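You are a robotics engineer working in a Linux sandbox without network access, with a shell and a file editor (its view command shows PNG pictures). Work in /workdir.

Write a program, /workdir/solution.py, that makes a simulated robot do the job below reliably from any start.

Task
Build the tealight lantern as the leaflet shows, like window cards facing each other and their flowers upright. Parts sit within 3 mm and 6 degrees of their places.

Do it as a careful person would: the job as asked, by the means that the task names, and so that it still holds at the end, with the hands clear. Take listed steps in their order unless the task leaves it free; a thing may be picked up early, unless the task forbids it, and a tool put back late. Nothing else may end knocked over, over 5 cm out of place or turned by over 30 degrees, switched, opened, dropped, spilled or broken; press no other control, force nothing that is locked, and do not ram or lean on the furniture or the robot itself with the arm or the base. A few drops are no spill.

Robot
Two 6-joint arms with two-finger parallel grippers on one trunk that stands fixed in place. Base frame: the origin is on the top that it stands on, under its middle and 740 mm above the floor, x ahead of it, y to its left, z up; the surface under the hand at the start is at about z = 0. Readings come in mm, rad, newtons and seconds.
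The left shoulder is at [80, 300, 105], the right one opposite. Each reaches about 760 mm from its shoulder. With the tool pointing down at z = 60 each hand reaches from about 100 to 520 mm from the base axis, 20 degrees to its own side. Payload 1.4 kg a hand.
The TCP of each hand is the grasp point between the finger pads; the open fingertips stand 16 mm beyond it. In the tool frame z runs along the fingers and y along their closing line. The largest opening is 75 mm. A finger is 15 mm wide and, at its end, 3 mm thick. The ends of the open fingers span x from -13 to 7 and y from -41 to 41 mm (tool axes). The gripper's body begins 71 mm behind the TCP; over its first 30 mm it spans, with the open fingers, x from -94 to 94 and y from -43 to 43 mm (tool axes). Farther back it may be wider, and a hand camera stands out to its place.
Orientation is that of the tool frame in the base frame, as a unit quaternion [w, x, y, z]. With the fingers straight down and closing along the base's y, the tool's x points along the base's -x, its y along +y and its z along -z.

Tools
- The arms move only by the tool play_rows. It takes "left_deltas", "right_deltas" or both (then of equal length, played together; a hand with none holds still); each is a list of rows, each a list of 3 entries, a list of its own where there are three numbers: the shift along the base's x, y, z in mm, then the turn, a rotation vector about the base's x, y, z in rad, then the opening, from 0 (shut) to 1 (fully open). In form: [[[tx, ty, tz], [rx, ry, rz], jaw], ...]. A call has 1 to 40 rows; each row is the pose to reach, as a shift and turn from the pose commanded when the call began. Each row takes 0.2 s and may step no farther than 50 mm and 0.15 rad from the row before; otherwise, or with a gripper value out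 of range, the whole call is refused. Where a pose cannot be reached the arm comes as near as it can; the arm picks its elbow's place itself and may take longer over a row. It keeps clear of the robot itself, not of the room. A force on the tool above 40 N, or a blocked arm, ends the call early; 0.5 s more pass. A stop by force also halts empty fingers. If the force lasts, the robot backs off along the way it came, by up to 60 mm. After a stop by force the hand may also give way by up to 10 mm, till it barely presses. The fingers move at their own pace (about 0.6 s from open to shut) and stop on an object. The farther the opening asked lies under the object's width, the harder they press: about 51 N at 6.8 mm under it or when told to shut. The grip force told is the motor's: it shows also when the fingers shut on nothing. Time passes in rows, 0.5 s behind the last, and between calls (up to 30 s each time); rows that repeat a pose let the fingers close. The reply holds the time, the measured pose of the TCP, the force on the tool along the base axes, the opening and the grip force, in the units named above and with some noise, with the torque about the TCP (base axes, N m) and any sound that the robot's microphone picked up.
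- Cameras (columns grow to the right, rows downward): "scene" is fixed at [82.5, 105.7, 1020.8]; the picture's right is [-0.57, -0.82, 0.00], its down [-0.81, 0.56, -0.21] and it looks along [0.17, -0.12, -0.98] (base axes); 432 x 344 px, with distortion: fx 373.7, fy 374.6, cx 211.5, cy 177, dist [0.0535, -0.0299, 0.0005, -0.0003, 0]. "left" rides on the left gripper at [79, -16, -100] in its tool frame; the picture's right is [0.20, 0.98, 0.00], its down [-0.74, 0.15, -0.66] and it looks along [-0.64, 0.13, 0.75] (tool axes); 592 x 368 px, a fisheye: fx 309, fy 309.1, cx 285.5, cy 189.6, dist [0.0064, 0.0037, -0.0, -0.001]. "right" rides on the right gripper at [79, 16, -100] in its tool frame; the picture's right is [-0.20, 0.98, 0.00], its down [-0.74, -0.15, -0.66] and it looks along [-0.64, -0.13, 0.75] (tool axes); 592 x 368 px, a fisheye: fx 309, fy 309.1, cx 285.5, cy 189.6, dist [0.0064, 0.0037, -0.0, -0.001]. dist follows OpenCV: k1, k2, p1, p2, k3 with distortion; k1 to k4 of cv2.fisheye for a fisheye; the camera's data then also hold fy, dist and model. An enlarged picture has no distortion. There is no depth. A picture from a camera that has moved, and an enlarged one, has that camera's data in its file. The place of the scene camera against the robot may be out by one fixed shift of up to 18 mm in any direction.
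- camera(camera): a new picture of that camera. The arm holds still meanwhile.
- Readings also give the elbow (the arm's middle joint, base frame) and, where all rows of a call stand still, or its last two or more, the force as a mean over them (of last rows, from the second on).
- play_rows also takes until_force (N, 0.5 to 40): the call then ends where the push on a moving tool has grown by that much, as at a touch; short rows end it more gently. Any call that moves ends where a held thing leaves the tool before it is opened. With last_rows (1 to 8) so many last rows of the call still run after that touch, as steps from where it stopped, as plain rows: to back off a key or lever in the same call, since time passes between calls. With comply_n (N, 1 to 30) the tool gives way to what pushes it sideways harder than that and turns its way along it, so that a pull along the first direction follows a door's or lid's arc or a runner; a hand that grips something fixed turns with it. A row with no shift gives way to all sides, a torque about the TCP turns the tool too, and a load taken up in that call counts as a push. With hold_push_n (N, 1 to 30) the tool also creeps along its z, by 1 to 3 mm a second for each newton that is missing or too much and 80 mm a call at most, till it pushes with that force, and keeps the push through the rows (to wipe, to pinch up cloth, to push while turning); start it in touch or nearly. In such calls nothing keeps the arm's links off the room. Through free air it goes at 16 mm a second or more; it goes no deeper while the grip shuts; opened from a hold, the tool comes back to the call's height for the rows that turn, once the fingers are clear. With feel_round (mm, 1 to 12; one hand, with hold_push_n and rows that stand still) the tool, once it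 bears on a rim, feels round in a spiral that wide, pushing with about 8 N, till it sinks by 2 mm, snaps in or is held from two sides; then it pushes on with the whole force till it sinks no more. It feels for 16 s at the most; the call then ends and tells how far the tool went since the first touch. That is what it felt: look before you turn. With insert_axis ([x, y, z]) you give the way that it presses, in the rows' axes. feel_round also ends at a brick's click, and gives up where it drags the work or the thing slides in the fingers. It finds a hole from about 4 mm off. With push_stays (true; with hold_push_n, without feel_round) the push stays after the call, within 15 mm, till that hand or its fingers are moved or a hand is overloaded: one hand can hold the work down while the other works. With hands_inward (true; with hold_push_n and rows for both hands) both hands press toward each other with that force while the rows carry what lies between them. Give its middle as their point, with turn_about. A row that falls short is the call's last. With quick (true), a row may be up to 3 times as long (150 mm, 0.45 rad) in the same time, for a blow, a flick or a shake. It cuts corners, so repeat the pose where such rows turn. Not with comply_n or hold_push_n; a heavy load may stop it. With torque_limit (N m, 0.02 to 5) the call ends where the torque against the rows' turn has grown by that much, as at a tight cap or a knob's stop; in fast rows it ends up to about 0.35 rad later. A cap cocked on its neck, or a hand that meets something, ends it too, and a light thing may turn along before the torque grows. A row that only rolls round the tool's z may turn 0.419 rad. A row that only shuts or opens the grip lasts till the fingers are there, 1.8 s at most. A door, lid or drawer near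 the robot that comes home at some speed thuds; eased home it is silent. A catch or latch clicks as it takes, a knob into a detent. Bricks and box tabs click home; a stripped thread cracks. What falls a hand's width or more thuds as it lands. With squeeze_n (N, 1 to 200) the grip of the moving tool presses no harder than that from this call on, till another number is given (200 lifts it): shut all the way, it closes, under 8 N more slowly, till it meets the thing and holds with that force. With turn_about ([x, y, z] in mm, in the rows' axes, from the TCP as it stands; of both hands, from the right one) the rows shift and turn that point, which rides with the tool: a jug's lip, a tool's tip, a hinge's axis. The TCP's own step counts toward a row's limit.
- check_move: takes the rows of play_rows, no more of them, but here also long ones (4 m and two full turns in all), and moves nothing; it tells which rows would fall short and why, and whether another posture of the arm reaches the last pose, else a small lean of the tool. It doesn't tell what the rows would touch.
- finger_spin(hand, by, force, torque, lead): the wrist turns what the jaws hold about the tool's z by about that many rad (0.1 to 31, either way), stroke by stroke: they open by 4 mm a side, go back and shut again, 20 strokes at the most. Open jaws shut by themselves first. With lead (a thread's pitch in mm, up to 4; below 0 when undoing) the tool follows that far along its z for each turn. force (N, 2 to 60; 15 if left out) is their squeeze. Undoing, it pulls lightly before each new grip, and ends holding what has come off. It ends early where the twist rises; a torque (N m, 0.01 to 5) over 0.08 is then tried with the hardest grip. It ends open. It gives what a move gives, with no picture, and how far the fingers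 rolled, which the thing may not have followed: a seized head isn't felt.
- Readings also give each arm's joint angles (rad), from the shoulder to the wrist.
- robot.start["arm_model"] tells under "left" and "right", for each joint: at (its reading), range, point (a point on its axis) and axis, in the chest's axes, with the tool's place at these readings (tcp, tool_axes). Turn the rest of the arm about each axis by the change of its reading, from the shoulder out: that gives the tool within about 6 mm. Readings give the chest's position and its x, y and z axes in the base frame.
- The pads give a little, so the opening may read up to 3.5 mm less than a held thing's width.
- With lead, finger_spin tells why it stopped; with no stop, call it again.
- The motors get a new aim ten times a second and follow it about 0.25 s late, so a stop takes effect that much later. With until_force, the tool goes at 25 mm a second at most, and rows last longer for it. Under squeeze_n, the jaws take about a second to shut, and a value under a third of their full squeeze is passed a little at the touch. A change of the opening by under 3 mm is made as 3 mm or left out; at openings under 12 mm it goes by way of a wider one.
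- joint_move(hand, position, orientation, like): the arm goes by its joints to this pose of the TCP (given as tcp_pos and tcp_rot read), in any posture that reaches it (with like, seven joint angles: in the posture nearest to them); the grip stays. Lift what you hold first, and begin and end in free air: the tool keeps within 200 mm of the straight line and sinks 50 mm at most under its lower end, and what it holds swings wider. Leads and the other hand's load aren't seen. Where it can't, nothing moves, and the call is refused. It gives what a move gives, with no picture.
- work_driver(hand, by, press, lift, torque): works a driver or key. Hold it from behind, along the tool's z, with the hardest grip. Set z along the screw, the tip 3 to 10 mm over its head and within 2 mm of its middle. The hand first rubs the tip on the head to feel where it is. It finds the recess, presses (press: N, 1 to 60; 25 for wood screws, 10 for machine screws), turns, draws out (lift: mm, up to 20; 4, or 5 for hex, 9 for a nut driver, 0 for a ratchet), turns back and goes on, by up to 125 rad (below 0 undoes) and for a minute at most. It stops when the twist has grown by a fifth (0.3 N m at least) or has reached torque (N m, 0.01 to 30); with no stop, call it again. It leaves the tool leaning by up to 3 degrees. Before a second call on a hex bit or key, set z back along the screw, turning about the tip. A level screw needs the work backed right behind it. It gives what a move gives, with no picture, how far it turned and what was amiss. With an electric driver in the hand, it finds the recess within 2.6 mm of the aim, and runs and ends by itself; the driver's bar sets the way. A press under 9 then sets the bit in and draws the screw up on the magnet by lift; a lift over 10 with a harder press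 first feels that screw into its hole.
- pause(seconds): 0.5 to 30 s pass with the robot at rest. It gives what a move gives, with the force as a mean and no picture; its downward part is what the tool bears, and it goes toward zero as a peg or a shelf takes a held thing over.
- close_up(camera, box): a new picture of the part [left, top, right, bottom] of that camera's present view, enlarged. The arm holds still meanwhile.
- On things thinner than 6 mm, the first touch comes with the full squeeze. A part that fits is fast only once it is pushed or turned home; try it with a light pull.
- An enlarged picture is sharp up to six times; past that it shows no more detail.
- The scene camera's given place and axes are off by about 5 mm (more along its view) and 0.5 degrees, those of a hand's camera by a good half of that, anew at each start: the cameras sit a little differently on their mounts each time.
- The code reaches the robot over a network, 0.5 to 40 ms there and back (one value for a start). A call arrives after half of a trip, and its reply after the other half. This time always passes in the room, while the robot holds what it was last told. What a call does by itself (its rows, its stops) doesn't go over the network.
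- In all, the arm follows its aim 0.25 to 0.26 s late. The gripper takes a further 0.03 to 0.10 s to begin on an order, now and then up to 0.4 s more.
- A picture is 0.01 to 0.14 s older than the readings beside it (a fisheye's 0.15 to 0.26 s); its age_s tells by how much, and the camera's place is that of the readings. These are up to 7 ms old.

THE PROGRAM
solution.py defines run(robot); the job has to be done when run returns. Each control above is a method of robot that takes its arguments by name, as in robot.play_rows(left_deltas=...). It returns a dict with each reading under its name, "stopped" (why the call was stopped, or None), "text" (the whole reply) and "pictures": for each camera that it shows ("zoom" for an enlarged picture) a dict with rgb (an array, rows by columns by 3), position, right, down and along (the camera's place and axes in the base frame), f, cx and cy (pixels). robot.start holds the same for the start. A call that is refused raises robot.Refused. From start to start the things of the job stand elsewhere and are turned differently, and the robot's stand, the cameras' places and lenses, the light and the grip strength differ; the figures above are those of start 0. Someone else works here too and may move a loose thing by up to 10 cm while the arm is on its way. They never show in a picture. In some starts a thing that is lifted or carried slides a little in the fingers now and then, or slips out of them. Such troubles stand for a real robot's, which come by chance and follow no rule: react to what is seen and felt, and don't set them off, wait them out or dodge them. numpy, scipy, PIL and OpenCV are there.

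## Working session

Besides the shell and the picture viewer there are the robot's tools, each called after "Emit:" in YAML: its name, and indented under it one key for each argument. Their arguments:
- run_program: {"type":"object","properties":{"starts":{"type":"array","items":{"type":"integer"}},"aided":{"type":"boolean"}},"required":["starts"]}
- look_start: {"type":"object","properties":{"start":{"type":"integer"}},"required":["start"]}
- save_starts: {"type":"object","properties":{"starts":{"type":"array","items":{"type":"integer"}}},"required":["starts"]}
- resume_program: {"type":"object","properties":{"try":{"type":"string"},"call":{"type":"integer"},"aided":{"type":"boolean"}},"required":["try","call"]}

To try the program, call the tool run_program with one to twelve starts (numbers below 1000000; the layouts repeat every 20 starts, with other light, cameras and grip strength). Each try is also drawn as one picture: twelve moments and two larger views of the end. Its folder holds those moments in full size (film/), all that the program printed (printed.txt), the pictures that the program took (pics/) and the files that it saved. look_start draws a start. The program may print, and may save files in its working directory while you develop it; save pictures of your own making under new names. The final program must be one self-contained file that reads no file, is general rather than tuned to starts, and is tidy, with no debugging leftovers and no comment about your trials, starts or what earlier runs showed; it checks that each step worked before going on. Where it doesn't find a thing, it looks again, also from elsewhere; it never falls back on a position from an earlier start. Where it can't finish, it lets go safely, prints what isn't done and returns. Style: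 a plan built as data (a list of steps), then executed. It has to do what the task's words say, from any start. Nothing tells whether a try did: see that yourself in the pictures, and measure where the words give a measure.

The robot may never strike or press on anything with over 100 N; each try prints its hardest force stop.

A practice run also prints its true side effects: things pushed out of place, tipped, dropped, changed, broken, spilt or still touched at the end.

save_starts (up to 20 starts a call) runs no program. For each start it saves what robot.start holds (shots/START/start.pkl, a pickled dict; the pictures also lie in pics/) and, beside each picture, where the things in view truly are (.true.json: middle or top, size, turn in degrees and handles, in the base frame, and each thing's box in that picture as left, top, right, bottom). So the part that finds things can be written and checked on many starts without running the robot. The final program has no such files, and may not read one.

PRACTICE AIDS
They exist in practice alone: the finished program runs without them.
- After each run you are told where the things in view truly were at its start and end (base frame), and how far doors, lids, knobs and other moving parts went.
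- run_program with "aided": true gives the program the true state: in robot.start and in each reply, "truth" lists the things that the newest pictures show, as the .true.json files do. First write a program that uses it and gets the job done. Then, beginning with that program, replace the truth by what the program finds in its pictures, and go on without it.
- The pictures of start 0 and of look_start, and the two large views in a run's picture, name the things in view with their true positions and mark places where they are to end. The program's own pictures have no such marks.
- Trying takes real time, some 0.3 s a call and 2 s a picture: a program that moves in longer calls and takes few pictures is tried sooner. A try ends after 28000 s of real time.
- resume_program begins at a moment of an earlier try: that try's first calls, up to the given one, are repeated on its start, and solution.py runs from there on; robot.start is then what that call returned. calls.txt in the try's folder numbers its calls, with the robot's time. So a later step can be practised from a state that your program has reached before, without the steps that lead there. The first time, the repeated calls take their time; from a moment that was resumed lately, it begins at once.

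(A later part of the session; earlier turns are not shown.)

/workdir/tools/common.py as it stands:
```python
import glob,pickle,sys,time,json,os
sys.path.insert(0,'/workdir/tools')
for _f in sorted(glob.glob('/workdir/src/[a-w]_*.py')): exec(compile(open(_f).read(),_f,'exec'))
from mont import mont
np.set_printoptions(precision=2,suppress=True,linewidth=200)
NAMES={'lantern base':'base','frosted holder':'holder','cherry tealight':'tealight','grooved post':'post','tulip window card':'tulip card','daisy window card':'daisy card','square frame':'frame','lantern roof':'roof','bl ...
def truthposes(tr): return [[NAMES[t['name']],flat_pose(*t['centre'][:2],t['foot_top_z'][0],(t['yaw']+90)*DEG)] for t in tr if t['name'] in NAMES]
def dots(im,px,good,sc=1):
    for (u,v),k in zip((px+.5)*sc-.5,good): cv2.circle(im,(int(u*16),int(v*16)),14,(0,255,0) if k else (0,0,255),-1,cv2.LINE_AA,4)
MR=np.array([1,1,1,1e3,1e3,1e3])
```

```bash
cd /workdir && cat src/h_route.py src/i_find.py
```

```text
# ---------------------------------------------------------------- getting about

LEVERS = np.array([350, 350, 300, 220, 180, 90.0])
SAFE_GAP = 16.0


def sphere_gaps(spheres, others):
    return (cdist(spheres[:, :3], others[:, :3]) - others[:, 3]).min(1) - spheres[:, 3]


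def clearance(arm, path, opening, load, scene, keep_off=None):
    """For each posture of a path, the least gap to a scene, to the arm's own upper part and to the spheres keep_off."""
    postures = [arm.spheres(joints, opening, load) for joints in path]
    spheres = np.vstack(postures)
    gaps = np.min([shape.distance(apply(inverse(T), spheres[:, :3])) for shape, T in scene], axis=0) - spheres[:, 3]
    if keep_off is not None:
        gaps = np.minimum(gaps, sphere_gaps(spheres, keep_off) - 42)
    column = [(*arm.chain.points[0][:2], z, 50) for z in (30, 90)]
    own = [sphere_gaps(posture[:-17], np.vstack([posture[-17:-11], column])).min() + 10 for posture in postures]
    return np.minimum(gaps.reshape(len(path), -1).min(1), own)


def obstacles(world, *without):
    return world.scene(*without, *[arm.gripper for arm in world.arms], *[arm.held for arm in world.arms])


def occupied(arm):
    return arm.spheres(arm.tool.joints, arm.opening, arm.load)


def steps_between(start, end, length):
    return between(start, end, int(norm((end - start) * LEVERS) / length) + 1)


def route(arm, goal):
    """Corners of a free way in joint space, found on a road map that grows, and makes do with less room, round by round."""
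    start, chance = arm.tool.joints, np.random.default_rng(0)
    gaps = functools.partial(clearance, arm, opening=max(arm.opening, arm.jaw), load=arm.load, scene=obstacles(arm.world),
                             keep_off=occupied(arm.world.other(arm)))
    nodes, lacks, end_gaps = [start, goal], {}, gaps([start, goal])

    def lack(a, b):
        """The share of the wanted room that is missing on the way between two nodes."""
        if (a, b) not in lacks:
            path = np.array(steps_between(nodes[a], nodes[b], 12))
            wanted = np.minimum((end_gaps - 3 + 0.05 * cdist(path * LEVERS, np.array(nodes[:2]) * LEVERS)).min(1), SAFE_GAP)
            lacks[a, b] = lacks[b, a] = ((wanted - gaps(path)) / np.maximum(wanted, 4)).max()
        return lacks[a, b]

    more = [end - SHOULDER * lift for end in (start, (start + goal) / 2, goal) for lift in (0.05, 0.12, 0.25, 0.4)]
    for scatter, bearable in ((0.08, 0.1), (0.15, 0.1), (0.25, 0.2), (0.1, 0.3), (0.35, 0.4), (0.5, 0.5), (0, 0.6)):
        nodes += [node for node in more if arm.chain.slack(node - arm.tool.offset.value) > 0.01 and gaps([node])[0] > SAFE_GAP + 2]
        costs = cdist(np.array(nodes) * LEVERS, np.array(nodes) * LEVERS) + 15
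        for _ in range(100):
            for pair in (pair for pair, share in lacks.items() if share > bearable):
                costs[pair] = np.inf
            previous, way = dijkstra(costs, indices=1, return_predecessors=True)[1], [0]
            while previous[way[-1]] >= 0:
                way.append(previous[way[-1]])
            if len(way) == 1:
                break
            if all(lack(a, b) <= bearable for a, b in zip(way, way[1:])):
                return [nodes[i] for i in way]
        more = [start + np.clip(chance.uniform(-0.3, 1.3), 0, 1) * (goal - start) + scatter * chance.standard_normal(6) for _ in range(30)]
    raise Trouble(f"no free way for the {arm.side} arm")


def travel(arm, goal):
    """Take the arm through free air to true joint angles."""
    if norm((goal - arm.tool.joints) * LEVERS) < 3:
        return
    corners, path = route(arm, goal), []
    for start, end in zip(corners, corners[1:]):
        path += steps_between(start, end, 28) + [end]
    if not arm.follow(path):
        raise Trouble(f"the {arm.side} arm was stopped on its way")


def resting_pose(arm):
    x, y, _ = arm.chain.points[0]
    return tool_pose((x + 280, y + np.sign(y) * 30, 215), 0, 25 * DEG)


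def park(arm):
    travel(arm, arm.tool.solve(resting_pose(arm)))


def vantages(arm, points, distances, prefer=lambda way: 0.0, keep_off=None, scene=None):
    """True joint angles from which the hand's camera sees some points well, the best first."""
    world, middle, found = arm.world, np.mean(points, axis=0), []
    scene = world.scene(arm.gripper) if scene is None else scene
    keep_off = occupied(world.other(arm)) if keep_off is None else keep_off
    solid, mount = obstacles(world), arm.mount.local
    for heading, lean, aside, distance in itertools.product(range(-160, 161, 20), (5, 20, 35, 50), (20, 32), distances):
        way = tool_pose((0, 0, 0), heading * DEG, (lean + aside) * DEG)[:3, 2]
        T = tool_pose(middle - distance * way, heading * DEG, lean * DEG) @ pose(-mount[:3, 3])
        joints = arm.tool.solve(T, margin=0.06) if T[2, 3] > 100 else None
        if joints is not None and clearance(arm, [joints], FULL_OPENING, None, solid, keep_off)[0] > SAFE_GAP + 4:
            eye = (T @ mount)[:3, 3]
            depth = cast(scene + [(gripper_shape(FULL_OPENING), T)], eye, unit(points - eye))[0]
            seen = (depth > np.linalg.norm(points - eye, axis=1) - 2) & arm.lens.holds(arm.lens.project(apply(inverse(T @ mount), points)))
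            found.append((seen.mean() + prefer(way) - distance / 1000 - norm((joints - arm.tool.joints) * LEVERS) / 4000, joints))
    return [joints for _, joints in sorted(found, key=lambda entry: -entry[0])]


# ---------------------------------------------------------------- finding the things

SEEN = 0.55


def is_seen(body):
    return body.known and (body.share or 0) > SEEN


def overviews(arm):
    """Postures high over everything that look down towards the middle of the table."""
    x, y, _ = arm.chain.points[0]
    side = np.sign(y)
    for ahead, inward, heading in ((150, 80, 55), (230, 0, 60), (120, 140, 35), (150, 150, 70)):
        postures = (arm.tool.solve(tool_pose((x + ahead, y - side * inward, 200), -side * heading * DEG, lean * DEG), margin=0.03)
                    for lean in range(10, 45, 3))
        yield from itertools.islice((joints for joints in postures if joints is not None), 1)


def find_base(world, arm):
    """Find the base from afar, which also tells how far off this arm's readings are."""
    for joints in overviews(arm):
        arm.follow(steps_between(arm.tool.joints, joints, 35))
        picture = world.snap(arm)
        world.fit(arm, picture, arm.gripper)
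        found = world.spot(arm, picture, world.base, pose((300, 0, BOARD_TOP)), (160, 260))
        if found:
            if not world.base.known:
                lay_out(world, flat_pose(*found.pose[:2, 3], BOARD_TOP, wrap(yaw_of(found.pose), math.pi / 2)))
            learn_match(world, arm, world.base, found)
            world.observe(arm, picture)
            return picture
    raise Trouble("the base is not to be seen")


def lay_out(world, base):
    """Expect the board round the base, and a post or a card in each of its stands."""
    world.board.put(world.belief, base @ inverse(BASE_ON_BOARD), (30, 30, 0.01, 1e-5, 1e-5, 0.1))
    world.base.put(world.board, BASE_ON_BOARD, LYING, LYING)
    world.leaflet.put(world.board, np.eye(4))
    for name, stands, play in (("post", POST_STANDS, (0.3, 0.3, 0.1, 0.01, 0.01, 0.03)),
                               ("card", CARD_STANDS, (0.5, 0.7, 0.1, 0.002, 0.05, 0.01))):
        for place in stands:
            world.add(name).put(world.board, flat_pose(*place, STAND_FLOOR), play, play)


def learn_match(world, arm, body, found):
    """Take in a match, whichever of the body's like sides it has turned forward."""
    turn = yaw_of(inverse(found.pose) @ body.pose)
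    turn -= wrap(turn, 2 * math.pi / TURNS[body.name]) if TURNS[body.name] else 0
    world.belief.learn(body, arm.camera, found.pose @ flat_pose(0, 0, 0, turn), found.information, found.pull)
    body.share = found.share


def spot_loose(world, arm, picture, body):
    """Search a picture for a loose part, on and round the board."""
    found = world.spot(arm, picture, body, world.board.pose @ pose(Z * BOARD_TOP), (220, 470))
    if not found:
        return False
    local = inverse(world.board.pose) @ found.pose
    local = flat_pose(*local[:2, 3], BOARD_TOP, yaw_of(local))
    play = 2 * LYING * (1, 1, 1, 1, 1, bool(TURNS[body.name]))
    if (np.abs(local[:2, 3]) > world.board.shape.high[:2] - 8).any():
        play = play + (0, 0, 2, 0.05, 0.05, 0)
    body.put(world.board, local, 3 * play, play)
    learn_match(world, arm, body, found)
    return True


def search_picture(world, arm, picture, focus=()):
    """Search a wide picture for the loose parts that are not yet found or not where they were."""
    sort_cards(world, arm, picture)
    for body in world.loose:
        if not body.known or body.parent is world.board and body.share is not None and body.share < (SEEN if body in focus else 0.3):
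            spot_loose(world, arm, picture, body)


def look_round(world, arm, focus=()):
    search_picture(world, arm, world.look(arm, focus), focus)


def nearest_arm(world, point):
    return min(world.arms, key=lambda arm: norm(arm.chain.points[0] - point))


def find_loose(world, body):
    """Look for a loose part from one place after another, first round where it was last."""
    places = [(x, y, BOARD_TOP) for x in (90, -70) for y in (0, 290, -290, 140, -140)]
    if body.known:
        last = apply(inverse(world.board.pose), body.pose[:3, 3]) * (1, 1, 0) + Z * BOARD_TOP
        places = sorted([last] + places, key=lambda place: norm(place - last))
    body.known = False
    for place in places:
        points = apply(world.board.pose, place + rectangle(110, 110, 20))
        arm = nearest_arm(world, points.mean(0))
        for joints in vantages(arm, points, (260, 320))[:1]:
            arm.jaw = FULL_OPENING
            travel(arm, joints)
            look_round(world, arm)
        if body.known:
            return
    raise Trouble(f"the {body.name} is not to be seen")


def sort_cards(world, arm, picture):
    """Tell by their colour which of the cards in a picture are tulips and which are daisies."""
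    for card in world.named("card"):
        shares = {}
        for name in CARDS:
            card.shape = SHAPES[name]
            found = world.match(arm, picture, card, card.play)
            shares[name] = found.share if found else 0.0
        worse, better = sorted(CARDS, key=shares.get)
        card.shape = SHAPES[better]
        if shares[better] > max(0.75, shares[worse] + 0.3):
            card.name = better


def find_card(world, card):
    points = apply(card.pose, [(0, y, z) for y in (-35, 0, 35) for z in (40, CARD_HEIGHT)])
    arm = nearest_arm(world, card.middle)
    for joints in vantages(arm, points, (220, 280), lambda way: min(abs(way[0]), 0.5))[:12:4]:
        travel(arm, joints)
        look_round(world, arm)
        if card.name in CARDS:
            return
    raise Trouble("the window cards cannot be told apart")


def survey(world):
    for arm in world.arms:
        arm.jump(resting_pose(arm))
    for arm in world.arms:
        search_picture(world, arm, find_base(world, arm))
    while world.named("card"):
        find_card(world, world.named("card")[0])
    for body in world.loose:
        if not body.known:
            find_loose(world, body)
```

```bash
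cd /workdir && cat src/j_pick.py src/k_place.py src/m_plan.py
```

```text
# ---------------------------------------------------------------- picking a part up

# How a part is held: its width, the opening beforehand, the points on it (each with the tool's heading) that come to lie
# at the point pad of the tool, the leans to try, and how far the hand goes straight up from its old and its new place.
Hold = namedtuple("Hold", "width opening spots pad leans rise_from rise_to")
CARD_HOLD = Hold(2, 34, [((0, y, 85), 90) for y in (6, 14)], (0, 0, 7), range(15, 56, 5), 34, 122)
HOLDS = {
    "holder": Hold(50, 70, [((0, 0, 17), 0)], (0, 0, 8), (0, 10, 20, 30), 70, 45),
    "tealight": Hold(37.5, 56, [((0, 0, 14), 0)], (1, 0, 14), (0, 10, 20, 30), 70, 45),
    "post": Hold(16, 38, [((0, 0, 97), 0)], (-1, 0, 5), range(15, 41, 5), 46, 44),
    "tulip card": CARD_HOLD,
    "daisy card": CARD_HOLD,
    "frame": Hold(21, 42, [((0, y, 8), 0) for y in (-41.5, 41.5)], (0.5, 0, 10), range(0, 36, 5), 70, 35),
    "roof": Hold(22, 50, [((0, 0, 49), 0)], (0, 0, 9), range(10, 41, 5), 55, 35),
}
Grasp = namedtuple("Grasp", "merit arm grip turn_from turn_to")


def like_turns(part):
    count = TURNS[part.name] or 18
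    return [flat_pose(0, 0, 0, 2 * math.pi * i / count) for i in range(count)]


def stance(part):
    """The pose of a part once the fingers have shut on it: they right a card that leans in its stand."""
    T = part.pose
    return flat_pose(*T[:3, 3], yaw_of(T)) if part.name in CARDS else T


def site_merit(arm, T, rise, opening, scene):
    """How freely the hand can go straight up from a pose: below zero if it touches something, None if out of reach."""
    path = [None]
    for height in (rise, rise / 2, rise / 4, 0):
        path.append(arm.tool.solve(shifted(T, Z * height), path[-1], 0.035))
        if path[-1] is None:
            return None
    gap = clearance(arm, path[1:], opening, None, scene).min()
    slack = min(arm.chain.slack(joints - arm.tool.offset.value) for joints in path[1:])
    return min(gap, 5 + gap / 5, 9) + 20 * min(slack - 0.12, 0) - norm(T[:2, 3] - arm.chain.points[0][:2]) / 150 + 2


def best_turn(arm, part, place, grip, rise, opening, scene):
    merits = [(site_merit(arm, place @ turn @ grip, rise, opening, scene), turn) for turn in like_turns(part)]
    return max((entry for entry in merits if entry[0] is not None), key=lambda entry: entry[0], default=(None, None))


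def choose_grasp(world, part, seat):
    """The arm and the grip that suit both the place where a part is and the place where it goes."""
    hold, grasps = HOLDS[part.name], []
    scene = obstacles(world, part, world.board, world.base if part.parent is not world.board else None)
    scene_there = obstacles(world, part, world.board, world.base, seat.parent)
    headings = range(0, 90, 15) if part.name == "roof" else [0]
    for arm, (spot, heading), extra, lean in itertools.product(world.arms, hold.spots, headings, hold.leans):
        grip = tool_pose(spot, (heading + extra) * DEG, lean * DEG) @ pose(-np.array(hold.pad))
        there, turn_to = best_turn(arm, part, seat.pose, grip, hold.rise_to, hold.width + 12, scene_there)
        if there is not None:
            here, turn_from = best_turn(arm, part, stance(part), grip, hold.rise_from, hold.opening, scene)
            if here is not None:
                grasps.append(Grasp(here + there + min(here, there) - lean / 8, arm, grip, turn_from, turn_to))
    if not grasps:
        raise Trouble(f"the {part.name} is out of reach")
    return max(grasps, key=lambda grasp: grasp.merit)


def grasp_pose(part, grasp, height=0.0):
    return shifted(stance(part) @ grasp.turn_from @ grasp.grip, Z * height)


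def hover_over(world, part, grasp):
    """Bring the open hand over a part and look. Tells whether the part is still about where it was."""
    arm, hold, before = grasp.arm, HOLDS[part.name], stance(part)
    arm.jaw = hold.opening
    travel(arm, arm.tool.solve(grasp_pose(part, grasp, hold.rise_from)))
    look_round(world, arm, [part])
    change = difference(stance(part), before)
    return is_seen(part) and norm(change[:3]) < 6 and norm(change[3:]) < 0.1


def close_in(world, part, grasp):
    """Lower the open fingers round a part, looking on the way. Tells whether the part stayed."""
    arm, hold = grasp.arm, HOLDS[part.name]
    for height, pace in ((0.45 * hold.rise_from, 5), (0.7, 3), *[(0.2, 1)] * 6):
        arm.slide(grasp_pose(part, grasp, height), pace)
        world.look(arm, [part])
        if not is_seen(part):
            return False
        error = apply(inverse(arm.tool.pose) @ grasp_pose(part, grasp), hold.pad) - hold.pad
        say('  close', height, error)
        if (np.abs(error) < (2.5, 1.5, min(1.5, (FINGER[-1, 0] - hold.pad[2]) / 2))).all():
            break
    return True


def take_hold(arm, part, grasp):
    """Note that a part now rides in the fingers, which have squared it between them."""
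    pad, local = pose(HOLDS[part.name].pad), inverse(arm.tool.pose) @ stance(part)
    planned = inverse(grasp.turn_from @ grasp.grip)
    off = difference(inverse(pad) @ local @ inverse(planned) @ pad, np.eye(4)) * (1, 0, 1, 0, 1, 0)
    local = pad @ nudged(np.eye(4), off) @ inverse(pad) @ inverse(grasp.grip)
    part.put(arm.tool, local, (0.8, 0.5, 0.8, 0.02, 0.03, 0.02), (2, 0.3, 2, 0.015, 0.04, 0.015), pad)
    arm.held = part


def grip(world, part, seat):
    """Shut a hand on a part. Gives the grasp that was used."""
    hold = HOLDS[part.name]
    for _ in range(5):
        grasp = choose_grasp(world, part, seat)
        arm = grasp.arm
        say('grasp', part.name, arm.side, 'merit %.1f lean %.0f' % (grasp.merit, 180 - tilt_of(grasp.grip) / DEG))
        park(world.other(arm))
        if hover_over(world, part, grasp):
            if close_in(world, part, grasp):
                break
            arm.slide(grasp_pose(part, grasp, hold.rise_from))
        if not is_seen(part) and part in world.loose:
            find_loose(world, part)
    else:
        raise Trouble(f"the {part.name} does not stay in its place")
    arm.aim = arm.at_ease
    arm.set_jaw(0, 4)
    take_hold(arm, part, grasp)
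    say('  opening', arm.opening, Dev.reply[arm.side + '_grasp_force'])
    arm.check_grip()
    return grasp


# ---------------------------------------------------------------- putting a part in its place

class Seat(namedtuple("Seat", "parent local posts")):
    """A part's place on another part, with the posts that lead it there."""

    @property
    def pose(self):
        return self.parent.pose @ self.local

    def gate(self, height):
        """The pose in which the part passes a height on its way in, as the posts really stand."""
        T = shifted(self.pose, Z * height)
        if not self.posts:
            return T
        tops = np.array([apply(inverse(T) @ post.pose, Z * (POST_LENGTH - TENON))[:2] for post in self.posts])
        x, y = np.round(tops.T / PITCH) * PITCH
        return T @ flat_pose(*tops.mean(0), 0, (x @ tops[:, 1] - y @ tops[:, 0]) / (x @ x + y @ y))


# How a part goes in: the heights over its seat at which it has to find its way, each with the misses allowed there (x and y
# in the seat's axes, yaw); whether the other hand has to watch; and the height of a rim that the fingers cannot pass.
Entry = namedtuple("Entry", "gates watched rim", defaults=(False, None))
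CARD_ENTRY = Entry([(108, (1.5, 0.4, 0.02)), (96, (0.4, 1.0, 0.006))], watched=True)
ENTRIES = {
    "holder": Entry([(BASE_HEIGHT - RECESS_FLOOR, (0.7, 0.7, 1))]),
    "tealight": Entry([(26 - HOLDER_FLOOR, (0.9, 0.9, 1))], rim=26 - HOLDER_FLOOR),
    "post": Entry([(TENON, (0.35, 0.35, 0.025))], watched=True),
    "tulip card": CARD_ENTRY,
    "daisy card": CARD_ENTRY,
    "frame": Entry([(TENON - 1, (0.45, 0.45, 0.006))], watched=True),
    "roof": Entry([(7, (0.6, 0.6, 0.012))], watched=True),
}
SEATED = (0.7, 0.7, 0.5, 0.01, 0.01, 0.02)


def key_points(part, seat, height):
    """The points, on a part's way in, where it first meets what takes it."""
    foot = part.shape.corners[part.shape.corners[:, 2] < part.shape.low[2] + 0.1]
    return apply(seat.pose, foot + Z * height)


def offset_from(part, seat):
    """Where a part is against its seat, in the seat's axes."""
    return difference(inverse(seat.pose) @ part.pose, np.eye(4))


def look_close(world, arms, part, seat, height):
    points = key_points(part, seat, height)
    points = np.vstack([points + shift for shift in 25 * np.vstack([np.eye(3), -np.eye(3)])] + [apply(part.pose, part.shape.corners)])
    for arm in arms:
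        world.look(arm, [part, seat.parent, *seat.posts], points)
        say('    off', offset_from(part, seat) * MR, 'sd', np.sqrt(np.diag(world.belief.doubt(part, seat.parent, part.pose[:3, 3]))) * MR)


def carry(arm, goal, pace=1, **options):
    """Move what a hand holds straight to a pose."""
    arm.slide(goal @ inverse(arm.held.local), pace, **options)


def wrist_change(arm, point, error, turn_weight):
    """The turns of the three wrist joints that best undo an error (a step about a point) in x, y and yaw."""
    weights = np.array([1, 1, 0.03, 5, 5, turn_weight])
    J = arm.tool.motion(point)[:, 3:] * weights[:, None]
    return np.r_[0, 0, 0, np.linalg.solve(J.T @ J + 25 * np.eye(3), J.T @ (error * weights))]


def sinking(arm):
    """The step of a held part, and the turn of the shoulder, for each millimetre that the shoulder alone lowers it."""
    step = arm.tool.motion(arm.held.pose[:3, 3])[:, 1]
    return step / -step[2], SHOULDER / -step[2]


def sink(arm, depth):
    arm.follow(between(arm.tool.joints, arm.tool.joints + sinking(arm)[1] * depth, 4), free=False)


def aim_at(world, arm, eyes, seat, height, allowed):
    """Hold a part just over a gate, and turn the wrist till lowering the shoulder will take it through. Gives the gap."""
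    part, wanted = arm.held, None
    for count in range(24):
        look_close(world, eyes if count % 5 == 0 else eyes[:1], part, seat, height)
        if wanted is not None:
            arm.learn_tap(wanted, arm.tool.joints - before)
            say('    tap', wanted[3:] * 1e3, (arm.tool.joints - before) * 1e3)
        before, wanted = arm.tool.joints, None
        error, down = difference(seat.gate(height), part.pose), sinking(arm)[0]
        gap, miss = -error[2], error + down * error[2]
        local = np.r_[(miss[:3] @ seat.pose[:3, :3])[:2], miss[5]]
        say('  aim gap %.1f' % gap, local * (1, 1, 1e3), miss[3:5] * 1e3)
        if not 0.6 < gap < 7.5 or norm(miss[:2]) > 3.5 or norm(miss[3:5]) > 0.035:
            carry(arm, shifted(seat.gate(height), -4 * down[:3]))
        elif (np.abs(local) < allowed * max(1, count / 12)).all():
            return gap
        else:
            change = wrist_change(arm, part.pose[:3, 3], miss, min(allowed[:2]) / allowed[2])
            wanted = np.where(np.abs(change) > 4e-4, np.clip(change, -0.012, 0.012), 0)
            arm.tap(wanted)
    raise Trouble(f"the {part.name} does not come to lie over its place")


def watch(world, arm, seat):
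    """Put the other hand where its camera sees the held part go in from the side. Gives the hands that see it."""
    other, part = world.other(arm), arm.held
    height = ENTRIES[part.name].gates[0][0]
    poses = [shifted(seat.pose, Z * rise) @ inverse(part.local) for rise in (height, 0, HOLDS[part.name].rise_to)]
    keep_off = np.vstack([arm.spheres(arm.tool.solve(T, arm.tool.joints, -1), arm.opening, arm.load) for T in poses])
    points = key_points(part, seat, height + 2)
    own = unit(points.mean(0) - (poses[0] @ arm.mount.local)[:3, 3])
    scene = obstacles(world) + [(arm.gripper.shape, poses[0])]
    for joints in vantages(other, points, (250, 310, 380), lambda way: 0.6 * min(norm(np.cross(way, own)), 0.85), keep_off, scene)[:1]:
        other.jaw = FULL_OPENING
        travel(other, joints)
        world.look(other, [part])
        return [arm, other]
    return [arm]


def insert(world, arm, seat):
    """Lead the held part through its gates and down to its seat."""
    part, entry, eyes = arm.held, ENTRIES[arm.held.name], [arm]
    for height, allowed in entry.gates:
        for attempt in range(5):
            if len(eyes) == 1 and (entry.watched or attempt > 1):
                eyes = watch(world, arm, seat)
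            if attempt or not 2 < offset_from(part, seat)[2] - height < 7.5:
                carry(arm, seat.gate(height + 5), 2)
            gap = aim_at(world, arm, eyes, seat, height, np.multiply(allowed, 0.7 if attempt else 1))
            sink(arm, gap + 5)
            look_close(world, [arm], part, seat, height)
            say('  sunk', height - offset_from(part, seat)[2], Dev.reply[arm.side + '_wrist_force'])
            if offset_from(part, seat)[2] < height - 1.5:
                break
        else:
            raise Trouble(f"the {part.name} does not go in")
    lowest = entry.rim + 1 - apply(inverse(part.local), arm.gripper.shape.corners)[:, 2].min() if entry.rim else 0
    for press in (0, 0) if entry.rim else (2, 5, 9):
        if offset_from(part, seat)[2] < lowest + 1.2:
            break
        carry(arm, shifted(seat.pose, (lowest - press) * Z), 1 if height < 30 else 2, free=False)
        look_close(world, [arm], part, seat, 0)
    say('  down', offset_from(part, seat) * MR, Dev.reply[arm.side + '_wrist_force'])
    return eyes


def let_go(arm):
    """Open the fingers and lift them off. Over a rim they open just enough, and shut again so as not to catch in it."""
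    part, hold = arm.held, HOLDS[arm.held.name]
    arm.held = None
    arm.play([arm.at_ease] * 2)
    for more in (3, -4) if ENTRIES[part.name].rim else (12,):
        arm.set_jaw(hold.width + more, 2)
    arm.slide(shifted(arm.tool.pose, Z * min(hold.rise_from, hold.rise_to)), 3)


def fit_part(world, part, seat):
    """Take a part, put it in its seat, and see how it sits."""
    grasp, hold = grip(world, part, seat), HOLDS[part.name]
    arm, seat = grasp.arm, seat._replace(local=seat.local @ grasp.turn_to)
    arm.slide(shifted(arm.tool.pose, Z * hold.rise_from), 2)
    world.look(arm, [part])
    say('  held', part.error.value * MR, arm.opening, part.share)
    travel(arm, arm.tool.solve(shifted(seat.pose, Z * hold.rise_to) @ inverse(part.local), margin=-0.02))
    look_close(world, [arm], part, seat, ENTRIES[part.name].gates[0][0])
    say('  held', part.error.value * MR, arm.opening, part.share)
    eyes = insert(world, arm, seat)
    say('  held', part.error.value * MR, arm.opening, part.share)
    let_go(arm)
    part.put(seat.parent, seat.local, SEATED, SEATED)
    look_close(world, eyes, part, seat, 0)
    say('done', part.name, offset_from(part, seat) * MR, part.share)


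# ---------------------------------------------------------------- the plan

Step = namedtuple("Step", "part on place")
PLAN = [
    Step("holder", "base", flat_pose(0, 0, RECESS_FLOOR)),
    Step("tealight", "base", flat_pose(0, 0, RECESS_FLOOR + HOLDER_FLOOR)),
    *[Step("post", "base", flat_pose(a * PITCH, b * PITCH, BASE_HEIGHT - TENON)) for a in (1, -1) for b in (1, -1)],
    *[Step("tulip card", "base", flat_pose(a * PITCH, 0, BASE_HEIGHT)) for a in (1, -1)],
    *[Step("daisy card", "base", flat_pose(0, b * PITCH, BASE_HEIGHT, math.pi / 2)) for b in (1, -1)],
    Step("frame", "base", flat_pose(0, 0, BASE_HEIGHT + POST_LENGTH - 2 * TENON)),
    Step("roof", "frame", flat_pose(0, 0, 5.5)),
]


def carry_out(world, step):
    parent = world.named(step.on)[0]
    place = (parent.pose @ step.place)[:2, 3]
    posts = [post for post in world.named("post") if post.parent is parent and norm(post.pose[:2, 3] - place) < 1.5 * PITCH]
    seat = Seat(parent, step.place, posts)
    part = min((part for part in world.named(step.part) if part.parent is world.board), key=lambda part: norm(part.pose[:2, 3] - place))
    fit_part(world, part, seat)
```

```bash
cd /workdir && cat src/x_dev.py src/x_exp6.py src/x_exp7.py tools/build.sh tools/odd.py tools/brief.py tools/sub.py; cat /tmp/tea.py
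```

```text
# ==== DEV ONLY
import os, pickle, time, traceback
np.set_printoptions(precision=2, suppress=True, linewidth=220)
MR = np.array([1, 1, 1, 1e3, 1e3, 1e3])
class Dev:
    n = 0; clock = 0; log = []; out = None; pics = 0
def say(*a):
    if Dev.out is None: Dev.out = open('dev.txt', 'w')
    print('%d %.0fs' % (Dev.n, Dev.clock), *a, file=Dev.out, flush=True)
class Spy:
    def __init__(s, robot): s.r = robot; s.start = robot.start; s.Refused = robot.Refused
    def __getattr__(s, name):
        def f(**k):
            Dev.n += 1
            r = getattr(s.r, name)(**k); Dev.clock = r.get('clock', Dev.clock); Dev.last = r
            if name in ('camera', 'close_up'): Dev.pics += 1
            else: Dev.reply = r
            odd = [x for x in r if x not in s.start and x not in ('stopped', 'text', 'pictures', 'truth') and 'mean' not in x and 'allow' not in x]
            if r.get('stopped') or odd and name not in ('camera', 'close_up'): say('  !', name, r.get('stopped'), [(x, r[x]) for x in odd])
            return r
        return f
_observe = World.observe
def observe(self, arm, picture, focus=()):
    if focus and not os.environ.get('FAKE'):
        c = picture.colours; picture.colours = None
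        save_state(self, (arm, picture, focus, cv2.imencode('.png', [p for p in Dev.last['pictures'].values()][0]['rgb'])[1], Dev.last.get('truth')), 'look'); picture.colours = c
    _observe(self, arm, picture, focus)
    if os.environ.get('FAKE'): return
    im = np.clip(picture.colours @ np.linalg.inv(OPPONENT), 0, 255).astype(np.uint8)[:, :, ::-1].copy()
    for b in self.bodies:
        if b.known and len(b.shape.edges) and b.share is not None:
            m = outline(picture, arm.camera.pose, b.shape, b.pose, self.scene(b))
            if not len(m.lines): continue
            o, q = picture.steps(m, 3, .45 * self.is_shaded(b)); g = (q * (np.abs(o) < 1.5)).max(1) > .3
            for (u, v), k in zip(m.pixels, g): cv2.circle(im, (int(u * 16), int(v * 16)), 12, (0, 255, 0) if k else (0, 0, 255), -1, cv2.LINE_AA, 4)
    cv2.imwrite('o%03d.jpg' % Dev.n, im[::-1, ::-1], [cv2.IMWRITE_JPEG_QUALITY, 88])
    say('  look', arm.side[0], ' '.join('%s%s:%d' % ('*' * (b in focus), b.name[:3], 100 * b.share) for b in self.bodies if b.known and len(b.shape.edges) and b.share is not None))
World.observe = observe
def dump(world):
    for b in world.bodies:
        if b.known and len(b.shape.edges):
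            M = inverse(world.board.pose) @ b.pose if b is not world.board else b.pose
            say('  at', b.name, M[:3, 3], rotvec(M[:3, :3]) / DEG)
def _fixed(spy):
    d = {k: v for k, v in globals().items() if isinstance(v, type) and k in ('World', 'Arm', 'Body', 'Link', 'Tool', 'Belief', 'Unknown', 'Chain', 'Picture', 'Shape', 'Solid', 'Seat', 'Grasp')}
    d.update({'shape ' + k: v for k, v in SHAPES.items()}); d.update(ROOM=ROOM, LEAFLET=LEAFLET, robot=spy)
    return d
def save_state(world, extra=None, kind="state"):
    ids = {id(v): k for k, v in _fixed(world.robot).items()}
    class P(pickle.Pickler):
        def persistent_id(s, o): return ids.get(id(o))
    for arm in world.arms: arm.lens.colours = None
    P(open(kind + '%03d.pkl' % Dev.n, 'wb')).dump((world, extra, Dev.n))
def load_state(path, spy):
    d = _fixed(spy)
    class U(pickle.Unpickler):
        def persistent_load(s, k): return d[k]
    world, extra, Dev.n = U(open(path, 'rb')).load()
    return world, extra
RESUME=None
def run(robot):
    if RESUME: world,first=load_state(RESUME,Spy(robot))
    else: world,first=World(Spy(robot)),0
    try:
        if not first: survey(world)
        for i,step in enumerate(PLAN):
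            if i>=first:
                carry_out(world,step); save_state(world,i+1)
                if i==1: say('#',[t['centre'] for t in Dev.last.get('truth',[]) if t['name'][-4:] in('base','lder','ight')])
    except Exception:
        say(traceback.format_exc()); save_state(world,i,'fail')
        for h in HANDS+('scene',): robot.camera(camera=h)
    dump(world); say('pics',Dev.pics)
def tell(arm,what):
    r=arm.world.robot.camera(camera=arm.side); t={x['name']:x for x in r['truth']}; b=np.array(t['lantern base']['centre'])
    say('#',what,t['cherry tealight']['centre']-b,t['cherry tealight']['tilt'],t['frosted holder']['centre']-b,Dev.reply[arm.side+'_tcp_pos'],arm.opening,((arm.aim-arm.tool.read)*1e3).round())
_let_go=let_go
def let_go(arm):
    part, hold = arm.held, HOLDS[arm.held.name]
    if part.name!='tealight': return _let_go(arm)
    arm.held = None
    tell(arm,'before')
    arm.play([arm.at_ease] * 2); tell(arm,'eased')
    for more in (3, -4):
        arm.set_jaw(hold.width + more, 2); tell(arm,'jaw')
    arm.slide(shifted(arm.tool.pose, Z * min(hold.rise_from, hold.rise_to)), 3); tell(arm,'up')
def run(robot):
    world=World(Spy(robot)); survey(world)
    for step in PLAN[:2]: carry_out(world,step)
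#!/bin/bash
# build.sh [extra files]
cd /workdir; cat src/[a-w]_*.py "$@" > solution.py; python -m py_compile solution.py && wc -l solution.py
# only what is unusual
import sys,re,numpy as np
for d in sys.argv[1:]:
    out=[]; n=c=0; H=[]; name=''; g=0; A=[];C=[]
    for l in open(d+'/dev.txt'):
        w=l.split()
        if 'Trouble:' in l or 'Error' in l or 'Slipped:' in l: out.append(l.strip()[:150])
        if len(w)<3: continue
        k=w[2]; v=lambda i=0:np.array([float(x) for x in re.findall(r'\[(.*?)\]',l)[i].replace(',',' ').split()])
        add=lambda s:out.append('%s %s %s'%(w[0],name,s))
        if k=='grasp':
            name=w[3][:4]; c=0; H=[]; g+=1
            if g>1: add('again')
        elif k=='close': c+=1; last=v()
        elif k=='opening':
            C.append(c)
            if c>6: add('c%d %s'%(c,last))
        elif k=='held':
            x=v(); dx=x-(H[-1] if H else 0); H.append(x)
            if abs(dx[:3]).max()>1.5 or abs(dx[3:]).max()>45: add('h%d %s'%(len(H),' '.join('%.0f'%t for t in dx)))
        elif k=='aim': n+=1; last=v()
        elif k=='sunk':
            A.append(n)
            if n>10: add('a%d'%n)
            if float(w[3])<1.5: add('MISS %.1f %s'%(float(w[3]),last))
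            n=0
        elif k=='done':
            x=v(); g=0
            if name=='teal' or np.linalg.norm(x[:3])>1.5 or w[-1]=='None' or float(w[-1])<.7: add('=> %.1f %.1f %.1f %s'%(*x[:3],w[-1][:4]))
        elif k in('!','#'): add(re.sub(r'\.0|,','',' '.join(w[2:]))[:130])
        elif k=='pics': out.append('%s a%.1f c%.1f'%(l.strip(),np.mean(A or [0]),np.mean(C or [0])))
    print(d[-3:],' | '.join(out))
import sys,re
for d in sys.argv[1:]:
    print('==',d); line=''; n=c=0
    for l in open(d+'/dev.txt'):
        w=l.split()
        if len(w)<3: continue
        k=w[2]; v=lambda i=0:[float(x) for x in re.findall(r'\[(.*?)\]',l)[i].replace(',',' ').split()]
        if k=='grasp': line+=' %s %s%s/%s'%(w[0],w[3][:4],w[-5][0].upper(),w[-1]); c=0
        elif k=='close': c+=1
        elif k=='opening': line+=' c%d o%s'%(c,w[3])
        elif k=='held': x=v(); line+=' h(%.1f %.1f %d)'%(x[0],x[2],x[4])
        elif k=='aim': n+=1; last=v()
        elif k=='sunk':
            line+=' a%d:%.1f'%(n,float(w[3]))+('(%.2f %.2f %d)'%tuple(last) if float(w[3])<1.5 else ''); n=0
        elif k=='down': x=v(); line+=(' a%d'%n if n else '')+' dn(%.1f %.1f %.1f)'%tuple(x[:3]); n=0
        elif k=='done': print(line,'=> %.1f %.1f %.1f'%tuple(v()[:3])); line=''
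        elif k in('!','#'): line+=' '+' '.join(w[2:])[:90]
        elif 'Trouble:' in l or 'Error' in l: print(line,'a%d'%n,l.strip()[:150]); line=''
        elif k=='pics': print(line,l.strip())
def sub(f,a,b,n=1):
    f='/workdir/src/'+f+'.py'; s=open(f).read(); assert a in s,(f,a); open(f,'w').write(s.replace(a,b) if n==0 else s.replace(a,b,n))
exec(open('/workdir/tools/state.py').read())
for d in sorted(glob.glob('/workdir/runs/%s_start*'%sys.argv[1])):
    seq=[]; lastheld=None
    for f in sorted(glob.glob(d+'/look*.pkl')):
        w,(arm,pic,focus,png,tr)=load_state(f,None); t={x['name']:x for x in tr or []}; tea=w.named('tealight')[0]
        if 'cherry tealight' not in t or 'lantern base' not in t or 'frosted holder' not in t: continue
        c=t['cherry tealight']; b=np.array(t['lantern base']['centre']); h=t['frosted holder']
        s='(%d %d %d t%d y%d h %d %d)'%(*(c['centre']-b),c['tilt'],c['yaw'],*(h['centre']-b)[:2])
        if arm.held is tea:
            T=arm.tool.pose; lastheld=s+' est %s tilt %s tooly %s grip %s'%((tea.pose-w.base.pose)[:2,3].round(1),(tea.pose[:2,2]*1e3).round(),T[:2,1].round(1),apply(tea.local,[0,0,16]).round(1))
        elif tea.parent is w.base and (not seq or seq[-1][1]!=s): seq.append((Dev.n,s))
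    print(d[-3:],lastheld,'->',*['%d%s'%x for x in seq[:3]],len(seq))
```

```bash
cd /workdir && cat tools/fake.py tools/state.py; ls runs | tail -30; ls runs/013_start104 | head -30
```

```text
# a kinematic stand-in with ray-cast pictures, to catch plain bugs
import os; os.environ['FAKE']='1'
exec(open('/workdir/tools/common.py').read())
class Fake:
    class Refused(Exception): pass
    def __init__(s,n):
        s.start=pickle.load(open(f'/workdir/shots/{n}/start.pkl','rb')); th={}
        for c in('scene','left','right'):
            for t in json.load(open(f'/workdir/shots/{n}/pics/000_{c}.true.json'))['things']: th[t['name']]=t
        P=dict((k,T) for k,T in truthposes(th.values())); B=P['board']; P['base']=B@BASE_ON_BOARD; P['frame'][2,3]=8
        s.things=[[k,T] for k,T in P.items() if k!='post' and 'card' not in k]+[['post',B@flat_pose(*p,10)] for p in POST_STANDS]+[['tulip card' if p[0]<-50 else 'daisy card',B@flat_pose(*p,10)] for p in CARD_STANDS]
        s.ch={h:Chain(s.start['arm_model'][h],pose((0,0,105))) for h in HANDS}
        s.q={h:np.array(s.start[h+'_joint angles'])[s.ch[h].used] for h in HANDS}; s.cmd={h:s.ch[h].forward(s.q[h]) for h in HANDS}
        s.M={h:inverse(s.cmd[h])@Picture(s.start['pictures'][h]).place for h in HANDS}; s.op={h:75. for h in HANDS}; s.t=0; s.held={}
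    def reply(s):
        r=dict(stopped=None,clock=s.t,text='')
        for h in HANDS: r[h+'_joint angles']=list(np.insert(s.q[h],2,0).round(4)); r[h+'_opening']=s.op[h]; r[h+'_wrist_force']=[0,0,0]; r[h+'_grasp_force']=0
        return r
    def to(s,h,T):
        q=s.ch[h].solve(T,s.q[h],-1)
        if s.ch[h].slack(q)<0: print('LIMIT',h,q)
        s.q[h]=np.clip(s.q[h],q-np.array([6,18.5,11,14,12.5,12])*1e-3,q+np.array([6,22.5,19,14.5,13,13])*1e-3)
        if h in s.held: s.held[h][0][1]=s.ch[h].forward(s.q[h])@s.held[h][1]
    def joint_move(s,hand,position,orientation):
        w,x,y,z=orientation; s.cmd[hand]=pose(position,Rotation.from_quat([x,y,z,w]).as_matrix()); s.to(hand,s.cmd[hand]); s.t+=2; return s.reply()
    def play_rows(s,**k):
        for h in HANDS:
            T=s.cmd[h]; q0=s.q[h].copy(); rows=k.get(h+'_deltas',[])
            for d,r,j in k.get(h+'_deltas',[]):
                N=nudged(s.cmd[h],np.r_[d,r]); e=difference(N,T); assert norm(e[:3])<50 and norm(e[3:])<.15; T=N; s.to(h,T); s.t+=.2
                if h in s.held and j*75>s.op[h]: del s.held[h]
                if h not in s.held:
                    s.op[h]=j*75; F=s.ch[h].forward(s.q[h])
                    for t in s.things:
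                        wd={'holder':50,'tealight':37,'post':16,'frame':21,'roof':22.4}.get(t[0],2)
                        if j*75<wd and t[0] not in('base','board') and SHAPES[t[0]].bounds.distance(apply(inverse(t[1])@F,[(0,0,12)]))[0]<2 and h not in s.held: s.held[h]=(t,inverse(F)@t[1]); s.op[h]=wd
            s.cmd[h]=T
            if len(rows)==3 and rows[0]!=rows[1]:
                d=s.q[h]-q0; s.q[h]=q0+.36*np.sign(d)*np.maximum(abs(d)-.005,0); s.to(h,T)
        s.t+=.5; return s.reply()
    def pause(s,seconds): return s.reply()
    def render(s,h,p):
        C=s.ch[h].forward(s.q[h])@s.M[h]; H,W=p['rgb'].shape[:2]; u,v=np.meshgrid(np.arange(W),np.arange(H))
        rays=Picture(p).rays(np.c_[u.ravel(),v.ravel()].astype(float))@C[:3,:3].T
        sc=[(gripper_shape(s.op[g]),s.ch[g].forward(s.q[g])) for g in HANDS]+[(SHAPES[k],T) for k,T in s.things]
        return dict(p,rgb=np.vstack([cast(sc,C[:3,3],r)[1] for r in np.array_split(rays,16)]).reshape(H,W,3).astype(np.uint8))
    def camera(s,camera): return dict(pictures={camera:s.render(camera,s.start['pictures'][camera])})
    def close_up(s,camera,box):
        p=dict(s.start['pictures'][camera]); l,t,r,b=box; R=Picture(p).rays(np.array([[l,(t+b)/2],[r,(t+b)/2],[(l+r)/2,t],[(l+r)/2,b]],float)); R=R[:,:2]/R[:,2:]
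        f=400/max(R[1,0]-R[0,0],R[3,1]-R[2,1]); p.update(model=None,f=f,fy=f,cx=200-f*(R[0,0]+R[1,0])/2,cy=200-f*(R[2,1]+R[3,1])/2,rgb=np.zeros((400,400,3),np.uint8))
        return dict(pictures={'zoom':s.render(camera,p)})
if __name__=='__main__':
    os.makedirs('/tmp/fake',exist_ok=True); os.chdir('/tmp/fake')
    exec(compile(open('/workdir/solution.py').read(),'/workdir/solution.py','exec')); run(Fake(int(sys.argv[1]))); print(open('dev.txt').read())
import os,sys; os.environ['FAKE']='1'
exec(open('/workdir/tools/common.py').read()); exec(open('/workdir/src/x_dev.py').read())
def say(*a): print(*a)
008_start13
008_start6
009_start0
009_start4
010_start1
010_start9
011_start1
011_start2
011_start3
011_start9
012_start1
012_start2
012_start3
012_start9
013_start104
013_start105
013_start106
013_start107
013_start108
013_start109
013_start110
013_start111
013_start112
013_start113
013_start114
013_start115
014_start109
014_start112
014_start114
ba.pkl
calls.txt
dev.txt
film
film.png
look009.pkl
look011.pkl
look013.pkl
look015.pkl
look018.pkl
look020.pkl
look022.pkl
look024.pkl
look026.pkl
look030.pkl
look033.pkl
look035.pkl
look037.pkl
look039.pkl
look042.pkl
look044.pkl
look046.pkl
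look048.pkl
look050.pkl
look055.pkl
look058.pkl
look060.pkl
look062.pkl
look065.pkl
look067.pkl
look069.pkl
```

```bash
cd /workdir && for d in runs/014_*; do echo $d; grep -E '#|down|done' $d/dev.txt | cut -c1-200; done; cat runs/013_start104/printed.txt | tail -20; ls runs/013_start104 | grep -v -E 'look|^o[0-9]'; cat shots/0/pics/000_scene.true.json | head -c 3000
```

```text
runs/014_start109
26 49s   down [-0.72 -0.91 -0.65  0.57 -3.09  1.11] [3.0, 2.0, 1.3]
30 54s done holder [ -1.1   -0.82  -0.14  -0.88   0.95 -12.98] 0.9703071108191588
52 87s   down [-1.21  0.45 10.12  1.37  5.25 -1.27] [1.9, 2.3, 1.6]
53 87s # before [-1.  0. 28.] 1 [-1. -1. 18.] [268.5, -34.0, 67.2] 36.3 [  3. -21.  12. -17.  11. -10.]
55 88s # eased [-1.  0. 28.] 1 [-1. -1. 18.] [267.8, -33.5, 67.1] 36.3 [-1. -3. -5. -1.  3. -0.]
57 89s # jaw [ 1.  2. 18.] 0 [ 0. -1. 18.] [267.9, -33.6, 67.1] 40.3 [-1. -3. -5. -1.  1. -0.]
59 90s # jaw [ 1.  2. 18.] 0 [ 0. -1. 18.] [267.9, -33.6, 67.1] 33.2 [-1. -3. -5. -1.  3. -0.]
61 92s # up [ 1.  2. 18.] 0 [ 0. -1. 18.] [268.6, -35.6, 113.1] 33.2 [ -4. -18. -24.  12.   1. -11.]
62 92s done tealight [  0.38   0.97   1.04   9.69  31.77 -15.62] 0.7035732630974961
runs/014_start112
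28 49s   down [-0.56  0.5   0.53 26.25 17.82 -0.25] [0.0, 0.8, 0.4]
32 54s done holder [-0.22  0.24  0.02  2.05  1.17 -0.39] 0.9559541953207761
54 86s   down [ 1.49 -1.69 10.76 -9.41 -0.39 -2.89] [2.9, 2.7, 0.0]
55 86s # before [ 0. -1. 29.] 2 [ 1.  0. 18.] [269.9, 46.0, 67.9] 36.3 [  6. -29.  17. -21.  11.  13.]
57 88s # eased [ 0. -1. 29.] 2 [ 1.  0. 18.] [270.7, 45.6, 67.8] 36.3 [-0. -4. -6.  1.  1.  2.]
59 89s # jaw [ 3.  3. 18.] 0 [ 2.  1. 18.] [269.5, 44.8, 68.1] 40.2 [-0. -4. -6. -4.  5.  2.]
61 90s # jaw [ 3.  3. 18.] 0 [ 2.  1. 18.] [269.3, 44.9, 68.1] 33.3 [-0. -4. -6. -4.  3.  2.]
63 92s # up [ 3.  3. 18.] 0 [ 2.  1. 18.] [270.2, 43.2, 112.1] 33.3 [ -5.  20. -26.  17.   3.  -8.]
64 92s done tealight [ -0.43   2.36   0.38   7.04  25.12 -22.9 ] 0.6811916622179265
runs/014_start114
24 43s   down [-1.55  0.26  0.85  1.42 32.66  5.44] [-1.0, 0.6, -0.6]
28 47s done holder [-1.88  0.14  0.37  1.23 27.86 15.11] 0.9699635029804405
56 86s   down [-1.11  0.91 12.32  5.42 -4.38 -0.2 ] [1.8, 2.1, 0.5]
57 86s # before [-1.  3. 30.] 1 [-1.  1. 19.] [311.2, -56.4, 65.7] 36.4 [-10. -22.  15. -12. -14.  10.]
59 88s # eased [-1.  3. 30.] 1 [-1.  1. 19.] [311.0, -56.2, 65.8] 36.4 [-3. -4. -1. -3. -1.  1.]
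61 89s # jaw [ 0.  3. 18.] 1 [-1.  2. 19.] [311.1, -56.6, 65.9] 40.1 [-1. -4. -1. -3. -1.  1.]
63 90s # jaw [ 0.  3. 18.] 1 [-1.  2. 19.] [310.8, -56.4, 65.9] 32.1 [-3. -4. -1. -3. -1.  1.]
65 93s # up [ 0.  3. 18.] 1 [-1.  2. 19.] [312.4, -54.7, 112.6] 32.1 [ -3. -21. -17.  10.   1.   3.]
66 93s done tealight [-1.33  0.85  0.11 -8.19 27.53 -2.5 ] 0.900145125105045
calls.txt
dev.txt
film
film.png
pics
printed.txt
solution.py
state030.pkl
state055.pkl
state089.pkl
state121.pkl
state162.pkl
state192.pkl
state240.pkl
state289.pkl
state322.pkl
state372.pkl
state402.pkl
state455.pkl
{"time_s": 0.0, "things": [{"name": "lantern base", "centre": [260.0, -57.0, 18.0], "size": [116.0, 116.0, 20.0], "yaw": -91.0, "tilt": 0, "foot_top_z": [8.0, 28.0], "box": [192, 138, 250, 197]}, {"name": "frosted holder", "centre": [384.0, -153.0, 21.0], "size": [50.0, 50.0, 26.0], "yaw": 116.0, "tilt": 0, "foot_top_z": [8.0, 34.0], "box": [215, 103, 233, 122]}, {"name": "cherry tealight", "centre": [409.0, -75.0, 17.0], "size": [38.0, 38.0, 17.0], "yaw": 95.0, "tilt": 0, "foot_top_z": [8.0, 25.0], "box": [189, 113, 203, 128]}, {"name": "grooved post", "centre": [221.0, 83.0, 70.0], "size": [16.0, 16.0, 120.0], "yaw": -91.0, "tilt": 0, "foot_top_z": [10.0, 130.0], "box": [179, 197, 190, 210]}, {"name": "grooved post", "centre": [301.0, 82.0, 70.0], "size": [16.0, 16.0, 120.0], "yaw": -91.0, "tilt": 0, "foot_top_z": [10.0, 130.0], "box": [162, 171, 174, 186]}, {"name": "grooved post", "centre": [218.0, -197.0, 70.0], "size": [16.0, 16.0, 120.0], "yaw": -91.0, "tilt": 0, "foot_top_z": [10.0, 130.0], "box": [267, 136, 281, 154]}, {"name": "grooved post", "centre": [298.0, -198.0, 70.0], "size": [16.0, 16.0, 120.0], "yaw": -91.0, "tilt": 0, "foot_top_z": [10.0, 130.0], "box": [250, 111, 263, 131]}, {"name":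 "tulip window card", "centre": [198.0, 199.0, 57.0], "size": [75.0, 2.0, 94.0], "yaw": -91.0, "tilt": 1, "foot_top_z": [10.0, 104.0], "box": [136, 228, 167, 248]}, {"name": "tulip window card", "centre": [192.0, -311.0, 57.0], "size": [75.0, 2.0, 94.0], "yaw": -91.0, "tilt": 1, "foot_top_z": [10.0, 104.0], "box": [299, 117, 329, 143]}, {"name": "daisy window card", "centre": [263.0, 198.0, 57.0], "size": [75.0, 2.0, 94.0], "yaw": -91.0, "tilt": 1, "foot_top_z": [10.0, 104.0], "box": [123, 206, 154, 227]}, {"name": "daisy window card", "centre": [257.0, -312.0, 57.0], "size": [75.0, 2.0, 94.0], "yaw": -91.0, "tilt": 1, "foot_top_z": [10.0, 104.0], "box": [285, 98, 314, 125]}, {"name": "square frame", "centre": [393.0, 189.0, 15.0], "size": [104.0, 104.0, 13.0], "yaw": 68.0, "tilt": 0, "foot_top_z": [8.0, 21.0], "box": [96, 155, 142, 201]}, {"name": "lantern roof", "centre": [384.0, -315.0, 39.0], "size": [112.0, 112.0, 61.0], "yaw": -75.0, "tilt": 0, "foot_top_z": [8.0, 69.0], "box": [242, 57, 296, 109]}, {"name": "blue project board", "centre": [295.0, -57.0, 11.0], "size": [780.0, 320.0, 22.0], "yaw": -91.0, "tilt": 0, "foot_top_z": [0.0, 22.0], "box": [64, 43, 329, 282]}, {"name": "leaflet", "centre": [584.0, -50.0, 133.0], "size": [420.0, 193.0, 265.0], "yaw": -90.0, "tilt": 0, "foot_top_z": [0.0, 265.0], "box": [42, -2, 233, 145]}]}
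```

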